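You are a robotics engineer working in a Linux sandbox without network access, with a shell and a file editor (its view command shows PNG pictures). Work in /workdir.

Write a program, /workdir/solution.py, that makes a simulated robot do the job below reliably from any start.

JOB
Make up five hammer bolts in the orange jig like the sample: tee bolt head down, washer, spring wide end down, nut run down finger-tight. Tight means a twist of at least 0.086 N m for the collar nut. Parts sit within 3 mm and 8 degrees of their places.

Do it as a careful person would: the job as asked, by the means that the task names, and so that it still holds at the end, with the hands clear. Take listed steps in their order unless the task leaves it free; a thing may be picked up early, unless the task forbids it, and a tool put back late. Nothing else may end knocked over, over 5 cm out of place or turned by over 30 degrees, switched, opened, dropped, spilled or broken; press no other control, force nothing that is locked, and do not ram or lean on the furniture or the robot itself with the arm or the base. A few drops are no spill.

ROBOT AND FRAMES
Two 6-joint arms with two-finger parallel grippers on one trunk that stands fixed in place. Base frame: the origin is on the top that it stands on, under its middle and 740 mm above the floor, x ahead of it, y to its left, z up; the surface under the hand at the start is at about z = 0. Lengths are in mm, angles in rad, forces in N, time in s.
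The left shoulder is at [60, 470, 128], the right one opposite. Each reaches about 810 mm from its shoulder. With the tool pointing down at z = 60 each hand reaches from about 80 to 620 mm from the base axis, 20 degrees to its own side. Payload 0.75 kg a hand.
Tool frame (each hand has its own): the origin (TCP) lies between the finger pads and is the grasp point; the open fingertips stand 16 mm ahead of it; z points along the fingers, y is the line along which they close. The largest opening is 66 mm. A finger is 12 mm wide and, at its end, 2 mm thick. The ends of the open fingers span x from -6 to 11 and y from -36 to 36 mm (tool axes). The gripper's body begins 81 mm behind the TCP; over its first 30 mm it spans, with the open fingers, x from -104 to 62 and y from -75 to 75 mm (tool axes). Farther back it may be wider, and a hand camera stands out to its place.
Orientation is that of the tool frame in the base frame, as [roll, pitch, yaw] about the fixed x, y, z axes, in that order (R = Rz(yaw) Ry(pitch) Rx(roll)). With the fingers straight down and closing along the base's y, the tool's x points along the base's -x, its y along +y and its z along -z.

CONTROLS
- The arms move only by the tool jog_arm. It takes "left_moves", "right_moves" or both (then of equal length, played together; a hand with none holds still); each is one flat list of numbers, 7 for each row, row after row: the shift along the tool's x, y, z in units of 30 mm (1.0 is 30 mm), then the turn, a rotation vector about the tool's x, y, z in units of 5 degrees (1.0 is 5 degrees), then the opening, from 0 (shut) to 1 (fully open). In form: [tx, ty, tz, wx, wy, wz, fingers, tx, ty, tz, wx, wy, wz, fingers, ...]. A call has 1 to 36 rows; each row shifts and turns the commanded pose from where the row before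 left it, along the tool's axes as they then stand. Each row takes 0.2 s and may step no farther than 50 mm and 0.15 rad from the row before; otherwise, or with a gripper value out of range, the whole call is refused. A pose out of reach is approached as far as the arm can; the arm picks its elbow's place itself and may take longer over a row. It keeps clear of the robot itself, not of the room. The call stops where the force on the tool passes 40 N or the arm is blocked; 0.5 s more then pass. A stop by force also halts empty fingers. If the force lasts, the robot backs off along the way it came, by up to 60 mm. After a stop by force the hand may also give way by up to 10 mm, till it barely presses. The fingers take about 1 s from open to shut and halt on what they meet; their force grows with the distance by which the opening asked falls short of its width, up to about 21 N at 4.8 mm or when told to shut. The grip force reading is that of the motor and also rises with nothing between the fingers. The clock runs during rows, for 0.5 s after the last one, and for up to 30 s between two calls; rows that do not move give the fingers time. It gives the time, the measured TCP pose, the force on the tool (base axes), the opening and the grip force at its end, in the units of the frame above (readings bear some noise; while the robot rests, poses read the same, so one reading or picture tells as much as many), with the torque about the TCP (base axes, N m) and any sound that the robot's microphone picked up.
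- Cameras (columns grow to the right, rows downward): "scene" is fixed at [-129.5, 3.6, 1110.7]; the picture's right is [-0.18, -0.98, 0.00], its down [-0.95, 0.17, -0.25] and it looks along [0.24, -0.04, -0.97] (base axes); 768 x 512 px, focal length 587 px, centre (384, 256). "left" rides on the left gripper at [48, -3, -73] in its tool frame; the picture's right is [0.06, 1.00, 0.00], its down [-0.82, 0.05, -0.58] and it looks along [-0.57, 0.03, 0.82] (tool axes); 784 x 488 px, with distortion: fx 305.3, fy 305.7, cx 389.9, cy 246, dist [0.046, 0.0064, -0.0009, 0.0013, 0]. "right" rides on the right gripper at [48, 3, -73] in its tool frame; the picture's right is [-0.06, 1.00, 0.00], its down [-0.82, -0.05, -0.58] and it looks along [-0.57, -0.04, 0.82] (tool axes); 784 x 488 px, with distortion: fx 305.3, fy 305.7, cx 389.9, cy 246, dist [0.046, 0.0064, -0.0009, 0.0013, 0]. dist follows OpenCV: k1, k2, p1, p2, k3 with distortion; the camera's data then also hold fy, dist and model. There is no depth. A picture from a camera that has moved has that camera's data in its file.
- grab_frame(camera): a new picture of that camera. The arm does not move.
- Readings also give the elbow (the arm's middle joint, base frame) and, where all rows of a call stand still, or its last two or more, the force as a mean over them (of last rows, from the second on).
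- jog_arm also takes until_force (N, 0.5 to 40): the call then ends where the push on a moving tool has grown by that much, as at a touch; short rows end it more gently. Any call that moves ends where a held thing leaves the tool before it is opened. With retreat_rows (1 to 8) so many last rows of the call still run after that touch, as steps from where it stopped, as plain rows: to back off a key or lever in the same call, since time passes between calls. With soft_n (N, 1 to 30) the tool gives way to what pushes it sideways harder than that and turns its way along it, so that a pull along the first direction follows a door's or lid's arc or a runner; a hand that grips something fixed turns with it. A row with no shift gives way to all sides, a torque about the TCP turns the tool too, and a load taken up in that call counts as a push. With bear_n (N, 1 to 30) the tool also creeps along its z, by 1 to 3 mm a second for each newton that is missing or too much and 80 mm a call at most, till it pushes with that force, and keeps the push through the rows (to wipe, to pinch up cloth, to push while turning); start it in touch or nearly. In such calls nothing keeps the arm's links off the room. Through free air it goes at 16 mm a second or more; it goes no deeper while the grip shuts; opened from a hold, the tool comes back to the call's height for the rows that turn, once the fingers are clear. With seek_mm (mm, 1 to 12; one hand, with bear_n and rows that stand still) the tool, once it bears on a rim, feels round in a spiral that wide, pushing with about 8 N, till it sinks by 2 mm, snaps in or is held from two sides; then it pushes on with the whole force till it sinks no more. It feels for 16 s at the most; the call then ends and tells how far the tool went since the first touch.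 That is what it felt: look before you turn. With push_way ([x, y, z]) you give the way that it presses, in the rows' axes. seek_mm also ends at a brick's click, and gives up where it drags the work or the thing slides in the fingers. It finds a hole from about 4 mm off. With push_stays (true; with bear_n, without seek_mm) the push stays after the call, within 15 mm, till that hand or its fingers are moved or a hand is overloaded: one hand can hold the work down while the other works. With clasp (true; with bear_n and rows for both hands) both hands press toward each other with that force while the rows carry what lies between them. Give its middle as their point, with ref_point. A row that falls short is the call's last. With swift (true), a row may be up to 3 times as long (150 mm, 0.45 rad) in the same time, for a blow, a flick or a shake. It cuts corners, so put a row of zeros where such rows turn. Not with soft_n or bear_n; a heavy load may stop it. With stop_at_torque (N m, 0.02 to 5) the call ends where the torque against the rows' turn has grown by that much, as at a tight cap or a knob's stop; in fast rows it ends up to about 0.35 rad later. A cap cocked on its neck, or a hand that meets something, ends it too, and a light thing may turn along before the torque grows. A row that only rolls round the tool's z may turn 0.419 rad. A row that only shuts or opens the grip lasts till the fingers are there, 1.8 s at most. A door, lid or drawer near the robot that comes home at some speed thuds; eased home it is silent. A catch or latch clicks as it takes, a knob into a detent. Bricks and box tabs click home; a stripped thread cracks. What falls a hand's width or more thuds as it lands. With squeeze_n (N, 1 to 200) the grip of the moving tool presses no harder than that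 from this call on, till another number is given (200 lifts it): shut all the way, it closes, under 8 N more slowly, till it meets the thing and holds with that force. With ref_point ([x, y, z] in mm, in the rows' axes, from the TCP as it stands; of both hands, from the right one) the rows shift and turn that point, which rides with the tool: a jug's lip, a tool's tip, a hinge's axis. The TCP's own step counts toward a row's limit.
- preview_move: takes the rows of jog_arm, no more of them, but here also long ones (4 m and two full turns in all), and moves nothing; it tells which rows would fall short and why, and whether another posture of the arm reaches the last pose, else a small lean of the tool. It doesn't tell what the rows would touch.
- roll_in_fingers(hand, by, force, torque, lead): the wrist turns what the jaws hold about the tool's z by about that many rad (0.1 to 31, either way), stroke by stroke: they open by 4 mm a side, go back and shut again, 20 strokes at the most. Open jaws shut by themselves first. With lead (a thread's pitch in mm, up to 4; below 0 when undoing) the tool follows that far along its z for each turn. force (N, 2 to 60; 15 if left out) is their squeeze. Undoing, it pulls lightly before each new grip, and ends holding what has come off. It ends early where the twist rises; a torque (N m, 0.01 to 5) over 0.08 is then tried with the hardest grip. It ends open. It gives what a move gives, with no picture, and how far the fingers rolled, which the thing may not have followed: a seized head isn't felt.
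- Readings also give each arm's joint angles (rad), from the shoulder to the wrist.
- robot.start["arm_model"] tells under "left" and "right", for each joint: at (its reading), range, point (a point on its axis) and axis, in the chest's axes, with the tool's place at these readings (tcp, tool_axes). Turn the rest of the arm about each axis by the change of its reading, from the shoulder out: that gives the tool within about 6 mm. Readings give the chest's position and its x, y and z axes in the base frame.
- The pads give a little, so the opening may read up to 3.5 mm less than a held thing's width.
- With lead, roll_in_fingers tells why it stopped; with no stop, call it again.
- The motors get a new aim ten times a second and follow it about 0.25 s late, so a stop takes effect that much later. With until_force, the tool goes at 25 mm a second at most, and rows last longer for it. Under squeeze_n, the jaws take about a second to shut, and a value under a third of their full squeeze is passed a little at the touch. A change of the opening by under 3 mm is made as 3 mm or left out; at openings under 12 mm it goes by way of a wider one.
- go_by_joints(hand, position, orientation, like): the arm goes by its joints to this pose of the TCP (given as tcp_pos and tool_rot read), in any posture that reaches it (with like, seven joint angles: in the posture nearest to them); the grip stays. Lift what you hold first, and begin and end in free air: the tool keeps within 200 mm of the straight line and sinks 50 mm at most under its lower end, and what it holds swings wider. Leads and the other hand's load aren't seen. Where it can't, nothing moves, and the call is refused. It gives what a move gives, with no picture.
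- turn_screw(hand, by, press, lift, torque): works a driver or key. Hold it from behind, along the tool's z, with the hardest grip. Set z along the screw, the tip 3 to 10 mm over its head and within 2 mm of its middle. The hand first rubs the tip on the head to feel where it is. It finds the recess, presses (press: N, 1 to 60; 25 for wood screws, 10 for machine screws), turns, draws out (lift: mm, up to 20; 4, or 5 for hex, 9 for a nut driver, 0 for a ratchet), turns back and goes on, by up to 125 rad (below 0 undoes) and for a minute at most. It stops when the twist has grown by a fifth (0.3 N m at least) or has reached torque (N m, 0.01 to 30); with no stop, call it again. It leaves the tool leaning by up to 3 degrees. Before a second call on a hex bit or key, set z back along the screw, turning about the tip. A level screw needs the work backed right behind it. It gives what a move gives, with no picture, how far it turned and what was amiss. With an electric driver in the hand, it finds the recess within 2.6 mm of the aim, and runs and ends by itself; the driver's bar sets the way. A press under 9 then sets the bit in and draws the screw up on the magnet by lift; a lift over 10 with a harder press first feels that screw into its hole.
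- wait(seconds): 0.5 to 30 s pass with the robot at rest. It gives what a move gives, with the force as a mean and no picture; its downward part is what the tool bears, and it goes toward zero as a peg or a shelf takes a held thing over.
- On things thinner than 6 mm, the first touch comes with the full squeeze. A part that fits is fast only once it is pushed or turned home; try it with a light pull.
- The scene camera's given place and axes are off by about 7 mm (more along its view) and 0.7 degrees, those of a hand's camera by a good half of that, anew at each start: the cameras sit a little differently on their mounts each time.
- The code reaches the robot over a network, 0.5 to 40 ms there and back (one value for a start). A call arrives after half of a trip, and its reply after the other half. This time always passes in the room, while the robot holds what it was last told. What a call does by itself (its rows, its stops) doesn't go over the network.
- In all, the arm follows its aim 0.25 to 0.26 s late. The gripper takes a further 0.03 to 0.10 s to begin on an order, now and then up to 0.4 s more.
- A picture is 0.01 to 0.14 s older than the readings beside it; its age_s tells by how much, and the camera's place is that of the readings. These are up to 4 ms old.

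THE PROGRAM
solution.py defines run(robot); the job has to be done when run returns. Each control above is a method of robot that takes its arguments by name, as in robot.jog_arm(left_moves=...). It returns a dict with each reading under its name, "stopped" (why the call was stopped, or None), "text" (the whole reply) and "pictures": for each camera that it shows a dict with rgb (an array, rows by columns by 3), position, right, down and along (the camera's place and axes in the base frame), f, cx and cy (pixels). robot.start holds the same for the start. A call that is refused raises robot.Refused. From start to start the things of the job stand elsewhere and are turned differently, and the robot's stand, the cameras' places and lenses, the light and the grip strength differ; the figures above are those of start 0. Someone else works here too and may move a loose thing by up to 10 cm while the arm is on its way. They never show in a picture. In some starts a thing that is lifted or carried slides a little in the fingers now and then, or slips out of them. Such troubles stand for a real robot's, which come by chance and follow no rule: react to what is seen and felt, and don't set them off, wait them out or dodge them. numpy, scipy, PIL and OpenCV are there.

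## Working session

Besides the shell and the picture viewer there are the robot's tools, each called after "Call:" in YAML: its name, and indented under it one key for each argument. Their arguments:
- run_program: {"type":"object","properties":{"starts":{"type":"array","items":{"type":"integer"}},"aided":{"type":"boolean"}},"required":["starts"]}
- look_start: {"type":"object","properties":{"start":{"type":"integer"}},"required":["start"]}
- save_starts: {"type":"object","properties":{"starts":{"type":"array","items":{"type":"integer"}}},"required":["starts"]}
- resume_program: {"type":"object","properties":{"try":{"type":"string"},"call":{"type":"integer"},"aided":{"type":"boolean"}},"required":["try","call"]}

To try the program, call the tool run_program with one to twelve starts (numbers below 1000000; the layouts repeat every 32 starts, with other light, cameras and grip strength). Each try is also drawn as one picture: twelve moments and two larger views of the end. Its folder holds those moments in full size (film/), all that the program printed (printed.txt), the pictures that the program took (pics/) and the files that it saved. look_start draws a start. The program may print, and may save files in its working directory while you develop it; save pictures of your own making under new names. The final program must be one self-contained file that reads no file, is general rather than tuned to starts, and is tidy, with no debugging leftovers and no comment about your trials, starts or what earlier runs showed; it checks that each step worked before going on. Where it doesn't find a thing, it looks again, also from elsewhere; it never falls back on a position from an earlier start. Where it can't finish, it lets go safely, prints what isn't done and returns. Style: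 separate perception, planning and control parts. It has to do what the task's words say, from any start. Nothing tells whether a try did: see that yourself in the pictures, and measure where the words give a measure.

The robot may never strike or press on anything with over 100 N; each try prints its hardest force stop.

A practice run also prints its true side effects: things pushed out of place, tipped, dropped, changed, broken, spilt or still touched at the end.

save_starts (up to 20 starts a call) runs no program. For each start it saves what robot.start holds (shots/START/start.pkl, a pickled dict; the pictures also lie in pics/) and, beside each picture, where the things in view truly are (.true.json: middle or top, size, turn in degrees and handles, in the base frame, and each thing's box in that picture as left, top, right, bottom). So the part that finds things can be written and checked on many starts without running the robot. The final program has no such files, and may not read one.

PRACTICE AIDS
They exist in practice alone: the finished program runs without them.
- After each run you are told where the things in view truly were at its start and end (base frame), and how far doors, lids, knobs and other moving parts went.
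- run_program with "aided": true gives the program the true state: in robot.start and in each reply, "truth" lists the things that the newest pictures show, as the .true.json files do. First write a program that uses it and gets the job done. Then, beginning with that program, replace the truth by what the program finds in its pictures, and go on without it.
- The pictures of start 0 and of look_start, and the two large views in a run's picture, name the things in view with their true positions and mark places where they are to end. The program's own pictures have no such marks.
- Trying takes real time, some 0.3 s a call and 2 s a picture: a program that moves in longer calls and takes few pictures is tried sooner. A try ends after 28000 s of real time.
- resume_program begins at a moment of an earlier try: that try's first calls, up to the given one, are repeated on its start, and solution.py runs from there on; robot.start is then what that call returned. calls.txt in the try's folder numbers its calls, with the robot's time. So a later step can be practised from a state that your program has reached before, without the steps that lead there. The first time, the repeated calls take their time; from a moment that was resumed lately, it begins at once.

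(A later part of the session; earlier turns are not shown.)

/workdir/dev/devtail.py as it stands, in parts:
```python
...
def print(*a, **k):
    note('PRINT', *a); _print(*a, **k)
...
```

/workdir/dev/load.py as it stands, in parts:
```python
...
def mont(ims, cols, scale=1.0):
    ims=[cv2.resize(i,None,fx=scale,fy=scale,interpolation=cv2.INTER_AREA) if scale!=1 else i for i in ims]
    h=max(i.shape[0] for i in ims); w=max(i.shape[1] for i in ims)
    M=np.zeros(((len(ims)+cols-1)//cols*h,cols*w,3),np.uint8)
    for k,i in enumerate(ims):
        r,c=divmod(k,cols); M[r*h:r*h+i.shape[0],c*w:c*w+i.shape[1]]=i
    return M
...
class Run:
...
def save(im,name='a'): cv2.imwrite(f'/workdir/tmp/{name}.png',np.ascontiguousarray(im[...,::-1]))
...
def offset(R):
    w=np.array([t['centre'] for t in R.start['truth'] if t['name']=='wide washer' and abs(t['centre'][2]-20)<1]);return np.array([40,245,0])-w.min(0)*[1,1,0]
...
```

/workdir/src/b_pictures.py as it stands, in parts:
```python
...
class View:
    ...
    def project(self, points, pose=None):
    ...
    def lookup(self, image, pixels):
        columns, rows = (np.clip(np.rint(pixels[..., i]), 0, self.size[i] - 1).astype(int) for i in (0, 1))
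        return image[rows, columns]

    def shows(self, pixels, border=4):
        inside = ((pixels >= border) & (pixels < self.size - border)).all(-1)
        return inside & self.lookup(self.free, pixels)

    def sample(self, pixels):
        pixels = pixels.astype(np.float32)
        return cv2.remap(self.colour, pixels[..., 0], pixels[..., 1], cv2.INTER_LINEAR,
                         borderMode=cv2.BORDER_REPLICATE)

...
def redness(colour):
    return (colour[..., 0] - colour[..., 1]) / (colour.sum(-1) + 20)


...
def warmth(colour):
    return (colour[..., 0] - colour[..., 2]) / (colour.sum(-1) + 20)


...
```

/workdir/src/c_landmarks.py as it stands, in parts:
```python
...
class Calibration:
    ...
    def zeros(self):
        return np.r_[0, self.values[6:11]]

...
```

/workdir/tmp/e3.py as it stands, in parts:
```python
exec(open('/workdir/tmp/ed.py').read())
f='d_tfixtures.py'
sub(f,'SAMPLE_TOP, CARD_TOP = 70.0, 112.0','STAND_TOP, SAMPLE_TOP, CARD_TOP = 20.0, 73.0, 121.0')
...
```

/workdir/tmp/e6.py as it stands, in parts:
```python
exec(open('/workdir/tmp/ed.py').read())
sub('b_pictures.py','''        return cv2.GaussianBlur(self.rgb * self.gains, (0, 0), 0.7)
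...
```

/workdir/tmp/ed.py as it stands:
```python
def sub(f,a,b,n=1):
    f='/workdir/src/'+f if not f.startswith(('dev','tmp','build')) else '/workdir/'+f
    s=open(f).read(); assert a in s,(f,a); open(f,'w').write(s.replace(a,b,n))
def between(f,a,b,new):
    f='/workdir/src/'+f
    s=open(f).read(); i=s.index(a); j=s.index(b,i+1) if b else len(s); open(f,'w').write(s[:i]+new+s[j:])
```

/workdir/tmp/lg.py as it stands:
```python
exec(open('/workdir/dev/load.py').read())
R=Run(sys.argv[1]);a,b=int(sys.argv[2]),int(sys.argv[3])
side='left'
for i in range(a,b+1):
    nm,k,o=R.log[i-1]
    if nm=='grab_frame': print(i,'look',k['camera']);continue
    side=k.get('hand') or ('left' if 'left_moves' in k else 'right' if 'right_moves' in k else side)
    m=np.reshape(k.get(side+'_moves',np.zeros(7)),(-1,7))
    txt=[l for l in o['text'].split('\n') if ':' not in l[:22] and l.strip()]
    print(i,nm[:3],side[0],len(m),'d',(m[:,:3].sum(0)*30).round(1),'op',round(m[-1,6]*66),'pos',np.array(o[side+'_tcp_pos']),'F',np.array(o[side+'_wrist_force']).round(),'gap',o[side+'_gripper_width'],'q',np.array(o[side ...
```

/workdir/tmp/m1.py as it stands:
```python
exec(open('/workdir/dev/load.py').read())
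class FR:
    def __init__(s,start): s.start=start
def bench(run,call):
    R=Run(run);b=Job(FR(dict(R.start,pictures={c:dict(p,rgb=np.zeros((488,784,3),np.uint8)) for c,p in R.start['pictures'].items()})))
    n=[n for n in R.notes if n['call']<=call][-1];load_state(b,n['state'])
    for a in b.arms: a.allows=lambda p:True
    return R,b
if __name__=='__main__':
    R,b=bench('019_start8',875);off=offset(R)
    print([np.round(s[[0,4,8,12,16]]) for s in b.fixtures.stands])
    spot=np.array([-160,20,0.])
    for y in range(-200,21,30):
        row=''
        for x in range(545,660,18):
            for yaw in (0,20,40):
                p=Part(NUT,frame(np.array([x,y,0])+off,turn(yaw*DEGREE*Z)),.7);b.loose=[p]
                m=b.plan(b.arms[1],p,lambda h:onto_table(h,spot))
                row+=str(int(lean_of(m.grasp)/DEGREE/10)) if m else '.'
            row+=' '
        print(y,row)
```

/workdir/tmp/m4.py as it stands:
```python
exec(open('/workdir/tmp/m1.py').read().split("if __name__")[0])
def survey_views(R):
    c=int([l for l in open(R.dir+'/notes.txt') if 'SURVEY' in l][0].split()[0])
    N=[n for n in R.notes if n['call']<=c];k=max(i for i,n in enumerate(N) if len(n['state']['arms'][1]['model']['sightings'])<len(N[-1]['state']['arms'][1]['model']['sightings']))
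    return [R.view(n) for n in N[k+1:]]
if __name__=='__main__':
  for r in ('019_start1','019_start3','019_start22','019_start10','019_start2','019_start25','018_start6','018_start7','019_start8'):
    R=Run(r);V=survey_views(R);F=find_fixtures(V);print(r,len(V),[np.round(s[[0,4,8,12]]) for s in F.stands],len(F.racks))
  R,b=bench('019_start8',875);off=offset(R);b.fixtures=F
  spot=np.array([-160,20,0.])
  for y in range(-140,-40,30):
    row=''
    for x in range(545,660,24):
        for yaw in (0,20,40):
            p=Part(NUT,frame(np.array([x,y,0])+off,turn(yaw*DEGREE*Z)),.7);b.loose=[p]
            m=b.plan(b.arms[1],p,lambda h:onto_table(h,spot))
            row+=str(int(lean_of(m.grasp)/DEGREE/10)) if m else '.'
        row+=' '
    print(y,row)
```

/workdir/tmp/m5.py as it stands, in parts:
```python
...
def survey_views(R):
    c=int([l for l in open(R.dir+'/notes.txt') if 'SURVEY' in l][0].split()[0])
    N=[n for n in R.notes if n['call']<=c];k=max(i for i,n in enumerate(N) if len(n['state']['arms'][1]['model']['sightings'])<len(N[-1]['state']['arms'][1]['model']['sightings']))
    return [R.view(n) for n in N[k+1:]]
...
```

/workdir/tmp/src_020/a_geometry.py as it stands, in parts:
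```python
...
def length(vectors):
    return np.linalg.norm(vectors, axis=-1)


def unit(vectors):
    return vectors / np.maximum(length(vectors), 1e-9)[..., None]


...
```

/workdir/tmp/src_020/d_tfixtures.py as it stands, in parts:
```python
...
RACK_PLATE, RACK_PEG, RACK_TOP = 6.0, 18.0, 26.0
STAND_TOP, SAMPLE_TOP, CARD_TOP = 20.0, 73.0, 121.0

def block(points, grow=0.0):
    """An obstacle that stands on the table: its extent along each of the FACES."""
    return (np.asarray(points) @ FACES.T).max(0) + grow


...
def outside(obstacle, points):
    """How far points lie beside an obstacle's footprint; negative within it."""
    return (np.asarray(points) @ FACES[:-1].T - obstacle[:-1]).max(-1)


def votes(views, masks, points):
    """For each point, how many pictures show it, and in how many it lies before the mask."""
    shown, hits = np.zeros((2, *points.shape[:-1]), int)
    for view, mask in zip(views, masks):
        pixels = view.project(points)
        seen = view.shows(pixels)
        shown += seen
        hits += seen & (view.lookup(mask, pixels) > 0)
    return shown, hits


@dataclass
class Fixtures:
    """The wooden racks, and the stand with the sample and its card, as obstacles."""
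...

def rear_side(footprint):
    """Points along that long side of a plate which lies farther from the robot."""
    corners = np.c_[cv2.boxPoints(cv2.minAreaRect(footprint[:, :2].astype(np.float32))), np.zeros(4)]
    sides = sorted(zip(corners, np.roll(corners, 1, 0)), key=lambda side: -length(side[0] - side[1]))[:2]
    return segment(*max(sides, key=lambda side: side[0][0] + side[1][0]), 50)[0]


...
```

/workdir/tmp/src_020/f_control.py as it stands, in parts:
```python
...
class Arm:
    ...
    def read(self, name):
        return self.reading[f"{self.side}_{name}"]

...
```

View /workdir/runs/020_start5/film.png

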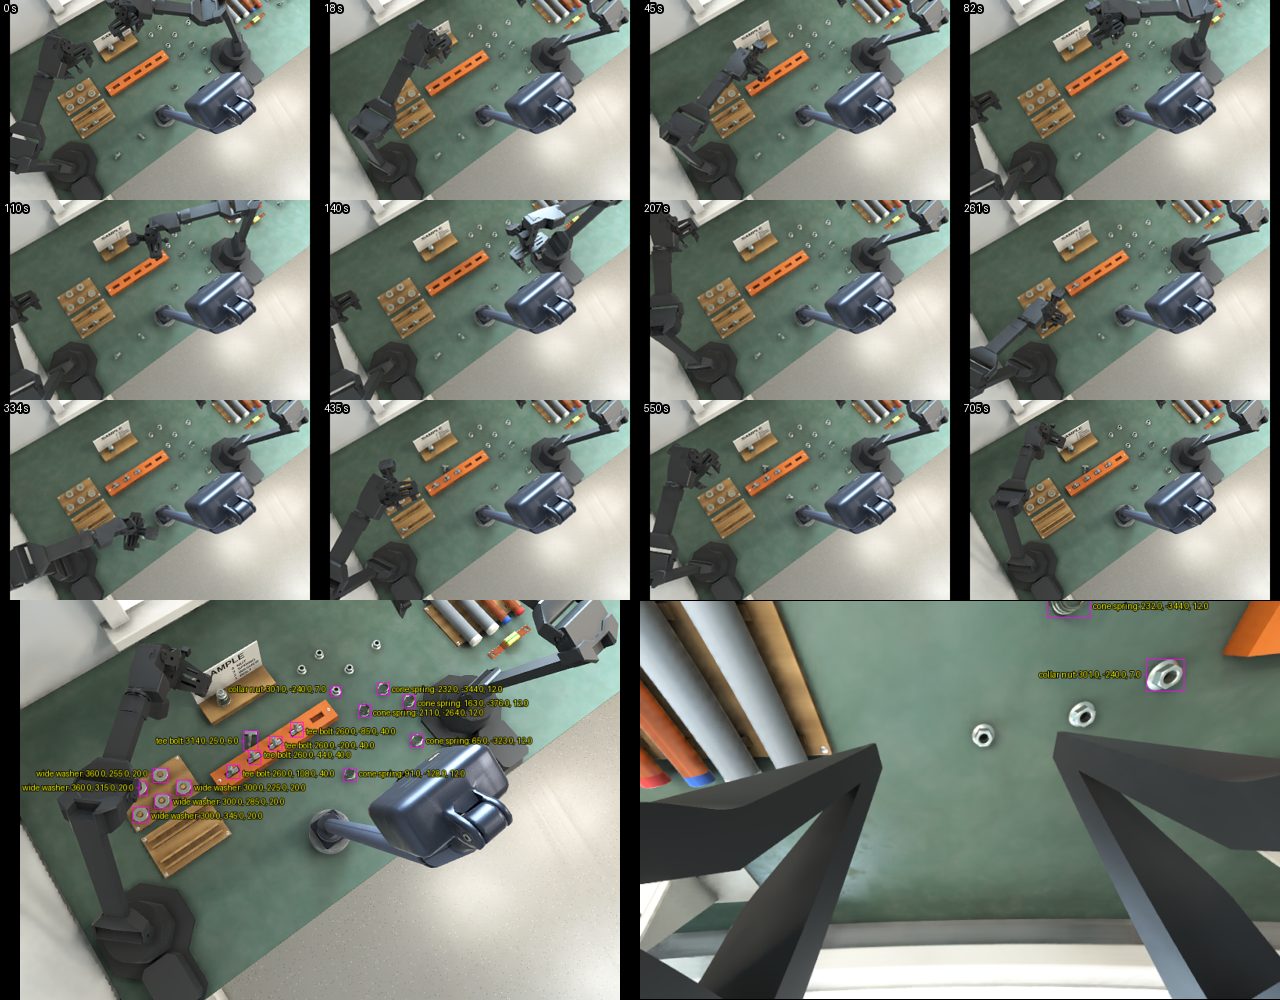

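```bash
cd /workdir && cat > tmp/f1.py <<'EOF'
exec(open('/workdir/tmp/m5.py').read().split("if __name__=='__main__':\n  R,b")[0])
import glob
for r in sorted(glob.glob('/workdir/runs/020_*')):
    r=r.split('/')[-1];R=Run(r);F=R.notes[-1]['state']['fixtures']
    if F: print(r,offset(R)[:2],'racks',[np.round(s[[8,0,12,4]]*[-1,1,-1,1]).tolist() for s in F[0]],'stands',[np.round(s[[8,0,12,4]]*[-1,1,-1,1]).tolist() for s in F[1]])
R=Run('020_start5');V=survey_views(R);print(len(V))
save(mont([v.rgb for v in V],4,.5))
EOF
python3 tmp/f1.py; python3 tmp/lg.py 020_start5 276 288 q | cut -c1-180
```

```text
020_start11 [-210.   20.] racks [[-40.0, 100.0, -600.0, -568.0], [-116.0, -4.0, 220.0, 400.0], [16.0, 128.0, 220.0, 400.0]] stands [[148.0, 208.0, -96.0, 104.0], [202.0, 214.0, -100.0, 108.0]]
020_start13 [-310.  -80.] racks [[-40.0, 104.0, -600.0, -568.0], [-120.0, -4.0, 216.0, 400.0], [16.0, 128.0, 216.0, 396.0]] stands [[148.0, 208.0, -100.0, 100.0], [202.0, 214.0, -104.0, 104.0]]
020_start14 [-310.   20.] racks [[-40.0, 104.0, -600.0, -568.0], [-120.0, -4.0, 220.0, 400.0], [16.0, 132.0, 220.0, 400.0]] stands [[144.0, 208.0, -96.0, 104.0], [202.0, 214.0, -100.0, 108.0]]
020_start20 [-310.   20.] racks [[-40.0, 104.0, -600.0, -568.0], [-120.0, -4.0, 220.0, 400.0], [16.0, 128.0, 220.0, 400.0]] stands [[148.0, 208.0, -96.0, 104.0], [202.0, 214.0, -100.0, 108.0]]
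020_start23 [-260.  -30.] racks [[-40.0, 104.0, -600.0, -568.0], [-120.0, -4.0, 220.0, 400.0], [16.0, 128.0, 220.0, 400.0]] stands [[148.0, 208.0, -96.0, 104.0], [202.0, 214.0, -100.0, 108.0]]
020_start30 [-310.  -80.] racks [[-40.0, 104.0, -600.0, -568.0], [16.0, 128.0, 216.0, 396.0], [-120.0, -4.0, 220.0, 400.0]] stands [[144.0, 208.0, -100.0, 100.0], [202.0, 214.0, -104.0, 104.0]]
020_start31 [-310.   20.] racks [[-36.0, 104.0, -600.0, -568.0], [-120.0, -8.0, 220.0, 400.0], [12.0, 128.0, 220.0, 400.0]] stands [[144.0, 208.0, -96.0, 104.0], [202.0, 214.0, -100.0, 108.0]]
020_start5 [-260.   20.] racks [[-36.0, 104.0, -600.0, -568.0], [148.0, 228.0, -96.0, 104.0], [-120.0, -8.0, 220.0, 400.0], [16.0, 128.0, 220.0, 400.0]] stands []
020_start8 [-310.   20.] racks [[-120.0, -4.0, 220.0, 400.0], [16.0, 132.0, 220.0, 400.0]] stands [[148.0, 212.0, -96.0, 104.0], [206.0, 218.0, -100.0, 108.0]]
020_start9 [-310.   20.] racks [[-40.0, 104.0, -600.0, -568.0], [-120.0, -4.0, 220.0, 400.0], [16.0, 128.0, 220.0, 400.0]] stands [[144.0, 208.0, -96.0, 104.0], [202.0, 214.0, -100.0, 108.0]]
12
276 jog l 6 d [-15.6   1.  -47.6] op 26 pos [264.5 -82.8 101.1] F [ 3. -7.  2.] gap 26.2 q [ 1.24  0.7   0.94 -0.07  1.24  0.19] 
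277 jog l 16 d [-38.6 259.1  15.3] op 66 pos [438.5  22.4 104.3] F [-20.  -9.   1.] gap 63.8 q [ 0.88  0.68  0.99 -0.05  1.2   0.27] 
278 go_ l 1 d [0. 0. 0.] op 0 pos [437.8  22.1 104.5] F [ 2. -4.  2.] gap 65.8 q [ 0.89  0.67  0.99 -0.05  1.2   0.27] 
279 jog l 5 d [-9.3 56.6  8.8] op 66 pos [438.3  23.1 104.3] F [-21.  -8.   2.] gap 63.7 q [ 0.88  0.67  1.   -0.05  1.2   0.27] 
280 go_ l 1 d [0. 0. 0.] op 0 pos [437.9  22.8 104.7] F [-0. -3.  2.] gap 65.8 q [ 0.88  0.67  1.   -0.05  1.2   0.27] 
281 jog l 5 d [-10.   56.1   9.1] op 66 pos [438.4  23.3 104.3] F [-22. -10.   4.] gap 63.7 q [ 0.88  0.67  0.99 -0.05  1.21  0.27] 
282 jog l 6 d [  6.6 -54.6 -27.9] op 66 pos [441.6  25.2 122.1] F [-1.  1. -1.] gap 65.9 q [ 0.88  0.67  0.94 -0.05  1.26  0.26] 
283 go_ l 1 d [0. 0. 0.] op 0 pos [441.9  25.9 122. ] F [-7.  8. -4.] gap 65.9 q [ 0.88  0.67  0.94 -0.05  1.27  0.26] 
284 jog l 13 d [ 6.9 53.3 23.3] op 66 pos [438.7  33.5 123.7] F [-6.  7. -3.] gap 65.9 q [0.84 0.65 0.96 0.05 1.28 0.03] stopped in row 8 (left hand): the force on the tool passed 
285 go_ l 1 d [0. 0. 0.] op 0 pos [438.8  33.6 123.7] F [ 2. -3.  1.] gap 65.9 q [0.84 0.65 0.96 0.04 1.28 0.03] 
286 jog l 9 d [ 3.4 51.4 24.3] op 66 pos [436.9  37.3 124.2] F [-7.  8. -2.] gap 65.9 q [ 0.82  0.64  0.98  0.09  1.28 -0.09] stopped in row 6 (left hand): the force on the tool pa
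287 go_ l 1 d [0. 0. 0.] op 0 pos [437.   37.5 124.3] F [-5.  3. -2.] gap 65.9 q [ 0.82  0.64  0.98  0.09  1.28 -0.08] 
288 jog l 7 d [ 1.3 51.3 24.5] op 66 pos [436.5  38.8 124.3] F [-4.  3. -1.] gap 65.9 q [ 0.82  0.64  0.99  0.1   1.29 -0.11] stopped in row 4 (left hand): the force on the tool pa
```

```bash
cd /workdir && cat > tmp/e7.py <<'EOF'
exec(open('/workdir/tmp/ed.py').read())
between('d_tfixtures.py','def rear_side(',None,'''def sample_stand(footprint):
    """The obstacles of the stand and of the card along its far side, or None if the plate is not that narrow."""
    corners = np.c_[cv2.boxPoints(cv2.minAreaRect(footprint[:, :2].astype(np.float32))), np.zeros(4)]
    across, along = sorted(np.diff(corners[:3], axis=0), key=length)
    if length(across) > 1.6 * STAND_DEPTH or length(along) < 2.5 * STAND_DEPTH or abs(corners[:, 1].mean()) > 450:
        return None
    back = unit(across) * np.sign(across[0])
    front = corners[np.argsort(corners @ back)[:2]]
    rear = front + STAND_DEPTH * back
    return [block(np.vstack([front, rear]) + SAMPLE_TOP * Z), block(rear + (CARD_TOP - 7) * Z, 7)]


def find_fixtures(views):
    """Finds the wooden plates: the racks, and the narrow stand that bears the sample."""
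    grid = np.stack(np.meshgrid(np.arange(-400, 450, 4.0), np.arange(-660, 660, 4.0), [0]), -1)[:, :, 0]
    votes = np.zeros(grid.shape[:2], int)
    for view in views:
        pixels = view.project(grid + RACK_PLATE * Z)
        colours = view.lookup(view.colour, pixels)
        votes += view.shows(pixels) * (1 * (warmth(colours) > 0.14) - (redness(colours) < -0.02))
    fixtures = Fixtures()
    mask = (votes > 0) & (outside(fixtures.jig, grid) > 12)
    count, labels = cv2.connectedComponents(cv2.morphologyEx(mask.astype(np.uint8), cv2.MORPH_OPEN, np.ones((2, 2))))
    for label in np.flatnonzero(np.bincount(labels.ravel(), minlength=count)[1:] > 200) + 1:
        footprint = grid[labels == label]
        if stand := sample_stand(footprint):
            fixtures.stands += stand
        else:
            fixtures.racks.append(block(footprint + RACK_TOP * Z))
    return fixtures
''')
between('d_tfixtures.py','def votes(','@dataclass','')
sub('d_tfixtures.py','STAND_TOP, SAMPLE_TOP, CARD_TOP = 20.0, 73.0, 121.0','STAND_DEPTH, SAMPLE_TOP, CARD_TOP = 63.0, 73.0, 121.0')
EOF
python3 tmp/e7.py; cat > tmp/f2.py <<'EOF'
exec(open('/workdir/tmp/m5.py').read().split("if __name__=='__main__':\n  R,b")[0])
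import glob
for r in sorted(glob.glob('/workdir/runs/020_*')+glob.glob('/workdir/runs/019_*')):
    r=r.split('/')[-1];R=Run(r)
    if len(R.notes)<30: continue
    F=find_fixtures(survey_views(R))
    print(r,len(F.racks),'stands',[np.round(s[[8,0,12,4]]*[-1,1,-1,1]).tolist() for s in F.stands])
R=Run('020_start5');ims=[];P=np.array([54,45,6.])
for n in R.notes:
    if 182<n['call']<256:
        v=R.view(n);p=v.project(P)
        if v.shows(p,30) and n['tag'] is None:
            p=p.astype(int);pad=lambda a:cv2.copyMakeBorder(a,60,60,60,60,cv2.BORDER_CONSTANT)[p[1]:p[1]+120,p[0]:p[0]+120]
            ims.append(cv2.resize(np.vstack([pad(v.rgb),pad(np.uint8(np.dstack([v.metal*255]*3)))]),None,fx=2,fy=2,interpolation=cv2.INTER_CUBIC))
save(mont(ims,6))
EOF
python3 tmp/f2.py
```

```text
019_start1 3 stands [[148.0, 211.0, -96.0, 104.0], [204.0, 218.0, -103.0, 111.0]]
019_start10 3 stands [[144.0, 207.0, -96.0, 104.0], [200.0, 214.0, -103.0, 111.0]]
019_start2 3 stands [[148.0, 211.0, -96.0, 104.0], [204.0, 218.0, -103.0, 111.0]]
019_start22 3 stands [[148.0, 211.0, -96.0, 104.0], [204.0, 218.0, -103.0, 111.0]]
019_start25 3 stands [[144.0, 207.0, -96.0, 104.0], [200.0, 214.0, -103.0, 111.0]]
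019_start3 3 stands [[148.0, 211.0, -96.0, 104.0], [204.0, 218.0, -103.0, 111.0]]
019_start8 2 stands [[144.0, 207.0, -96.0, 104.0], [200.0, 214.0, -103.0, 111.0]]
020_start11 3 stands [[148.0, 211.0, -96.0, 104.0], [204.0, 218.0, -103.0, 111.0]]
020_start13 3 stands [[148.0, 211.0, -100.0, 100.0], [204.0, 218.0, -107.0, 107.0]]
020_start14 3 stands [[144.0, 211.0, -98.0, 105.0], [200.0, 218.0, -103.0, 112.0]]
020_start20 3 stands [[148.0, 211.0, -96.0, 104.0], [204.0, 218.0, -103.0, 111.0]]
020_start23 3 stands [[148.0, 211.0, -96.0, 104.0], [204.0, 218.0, -103.0, 111.0]]
020_start30 3 stands [[144.0, 207.0, -100.0, 104.0], [200.0, 214.0, -107.0, 111.0]]
020_start31 3 stands [[144.0, 211.0, -97.0, 105.0], [200.0, 218.0, -103.0, 112.0]]
020_start5 3 stands [[148.0, 211.0, -96.0, 104.0], [204.0, 218.0, -103.0, 111.0]]
020_start8 2 stands [[148.0, 211.0, -96.0, 104.0], [204.0, 218.0, -103.0, 111.0]]
020_start9 3 stands [[144.0, 207.0, -96.0, 104.0], [200.0, 214.0, -103.0, 111.0]]
```

```bash
cd /workdir && wc -l src/*.py && cat build.py
```

```text
   137 src/a_geometry.py
   194 src/b_pictures.py
   204 src/c_landmarks.py
   202 src/d_shapes.py
    81 src/d_tfixtures.py
   243 src/d_zparts.py
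   169 src/e_planning.py
   172 src/e_zmoves.py
   233 src/f_control.py
   165 src/g_bench.py
   253 src/h_handling.py
   160 src/i_job.py
  2213 total
"""build.py [final | experiment.py]"""
import sys,glob
s=''.join(open(f).read() for f in sorted(glob.glob('/workdir/src/*.py')))
a=sys.argv[1:] 
if a!=['final']:
    for f in a: s+='\n\n'+open(f).read()
    s+=open('/workdir/dev/devtail.py').read()
compile(s,'solution.py','exec')
open('/workdir/solution.py','w').write(s)
```

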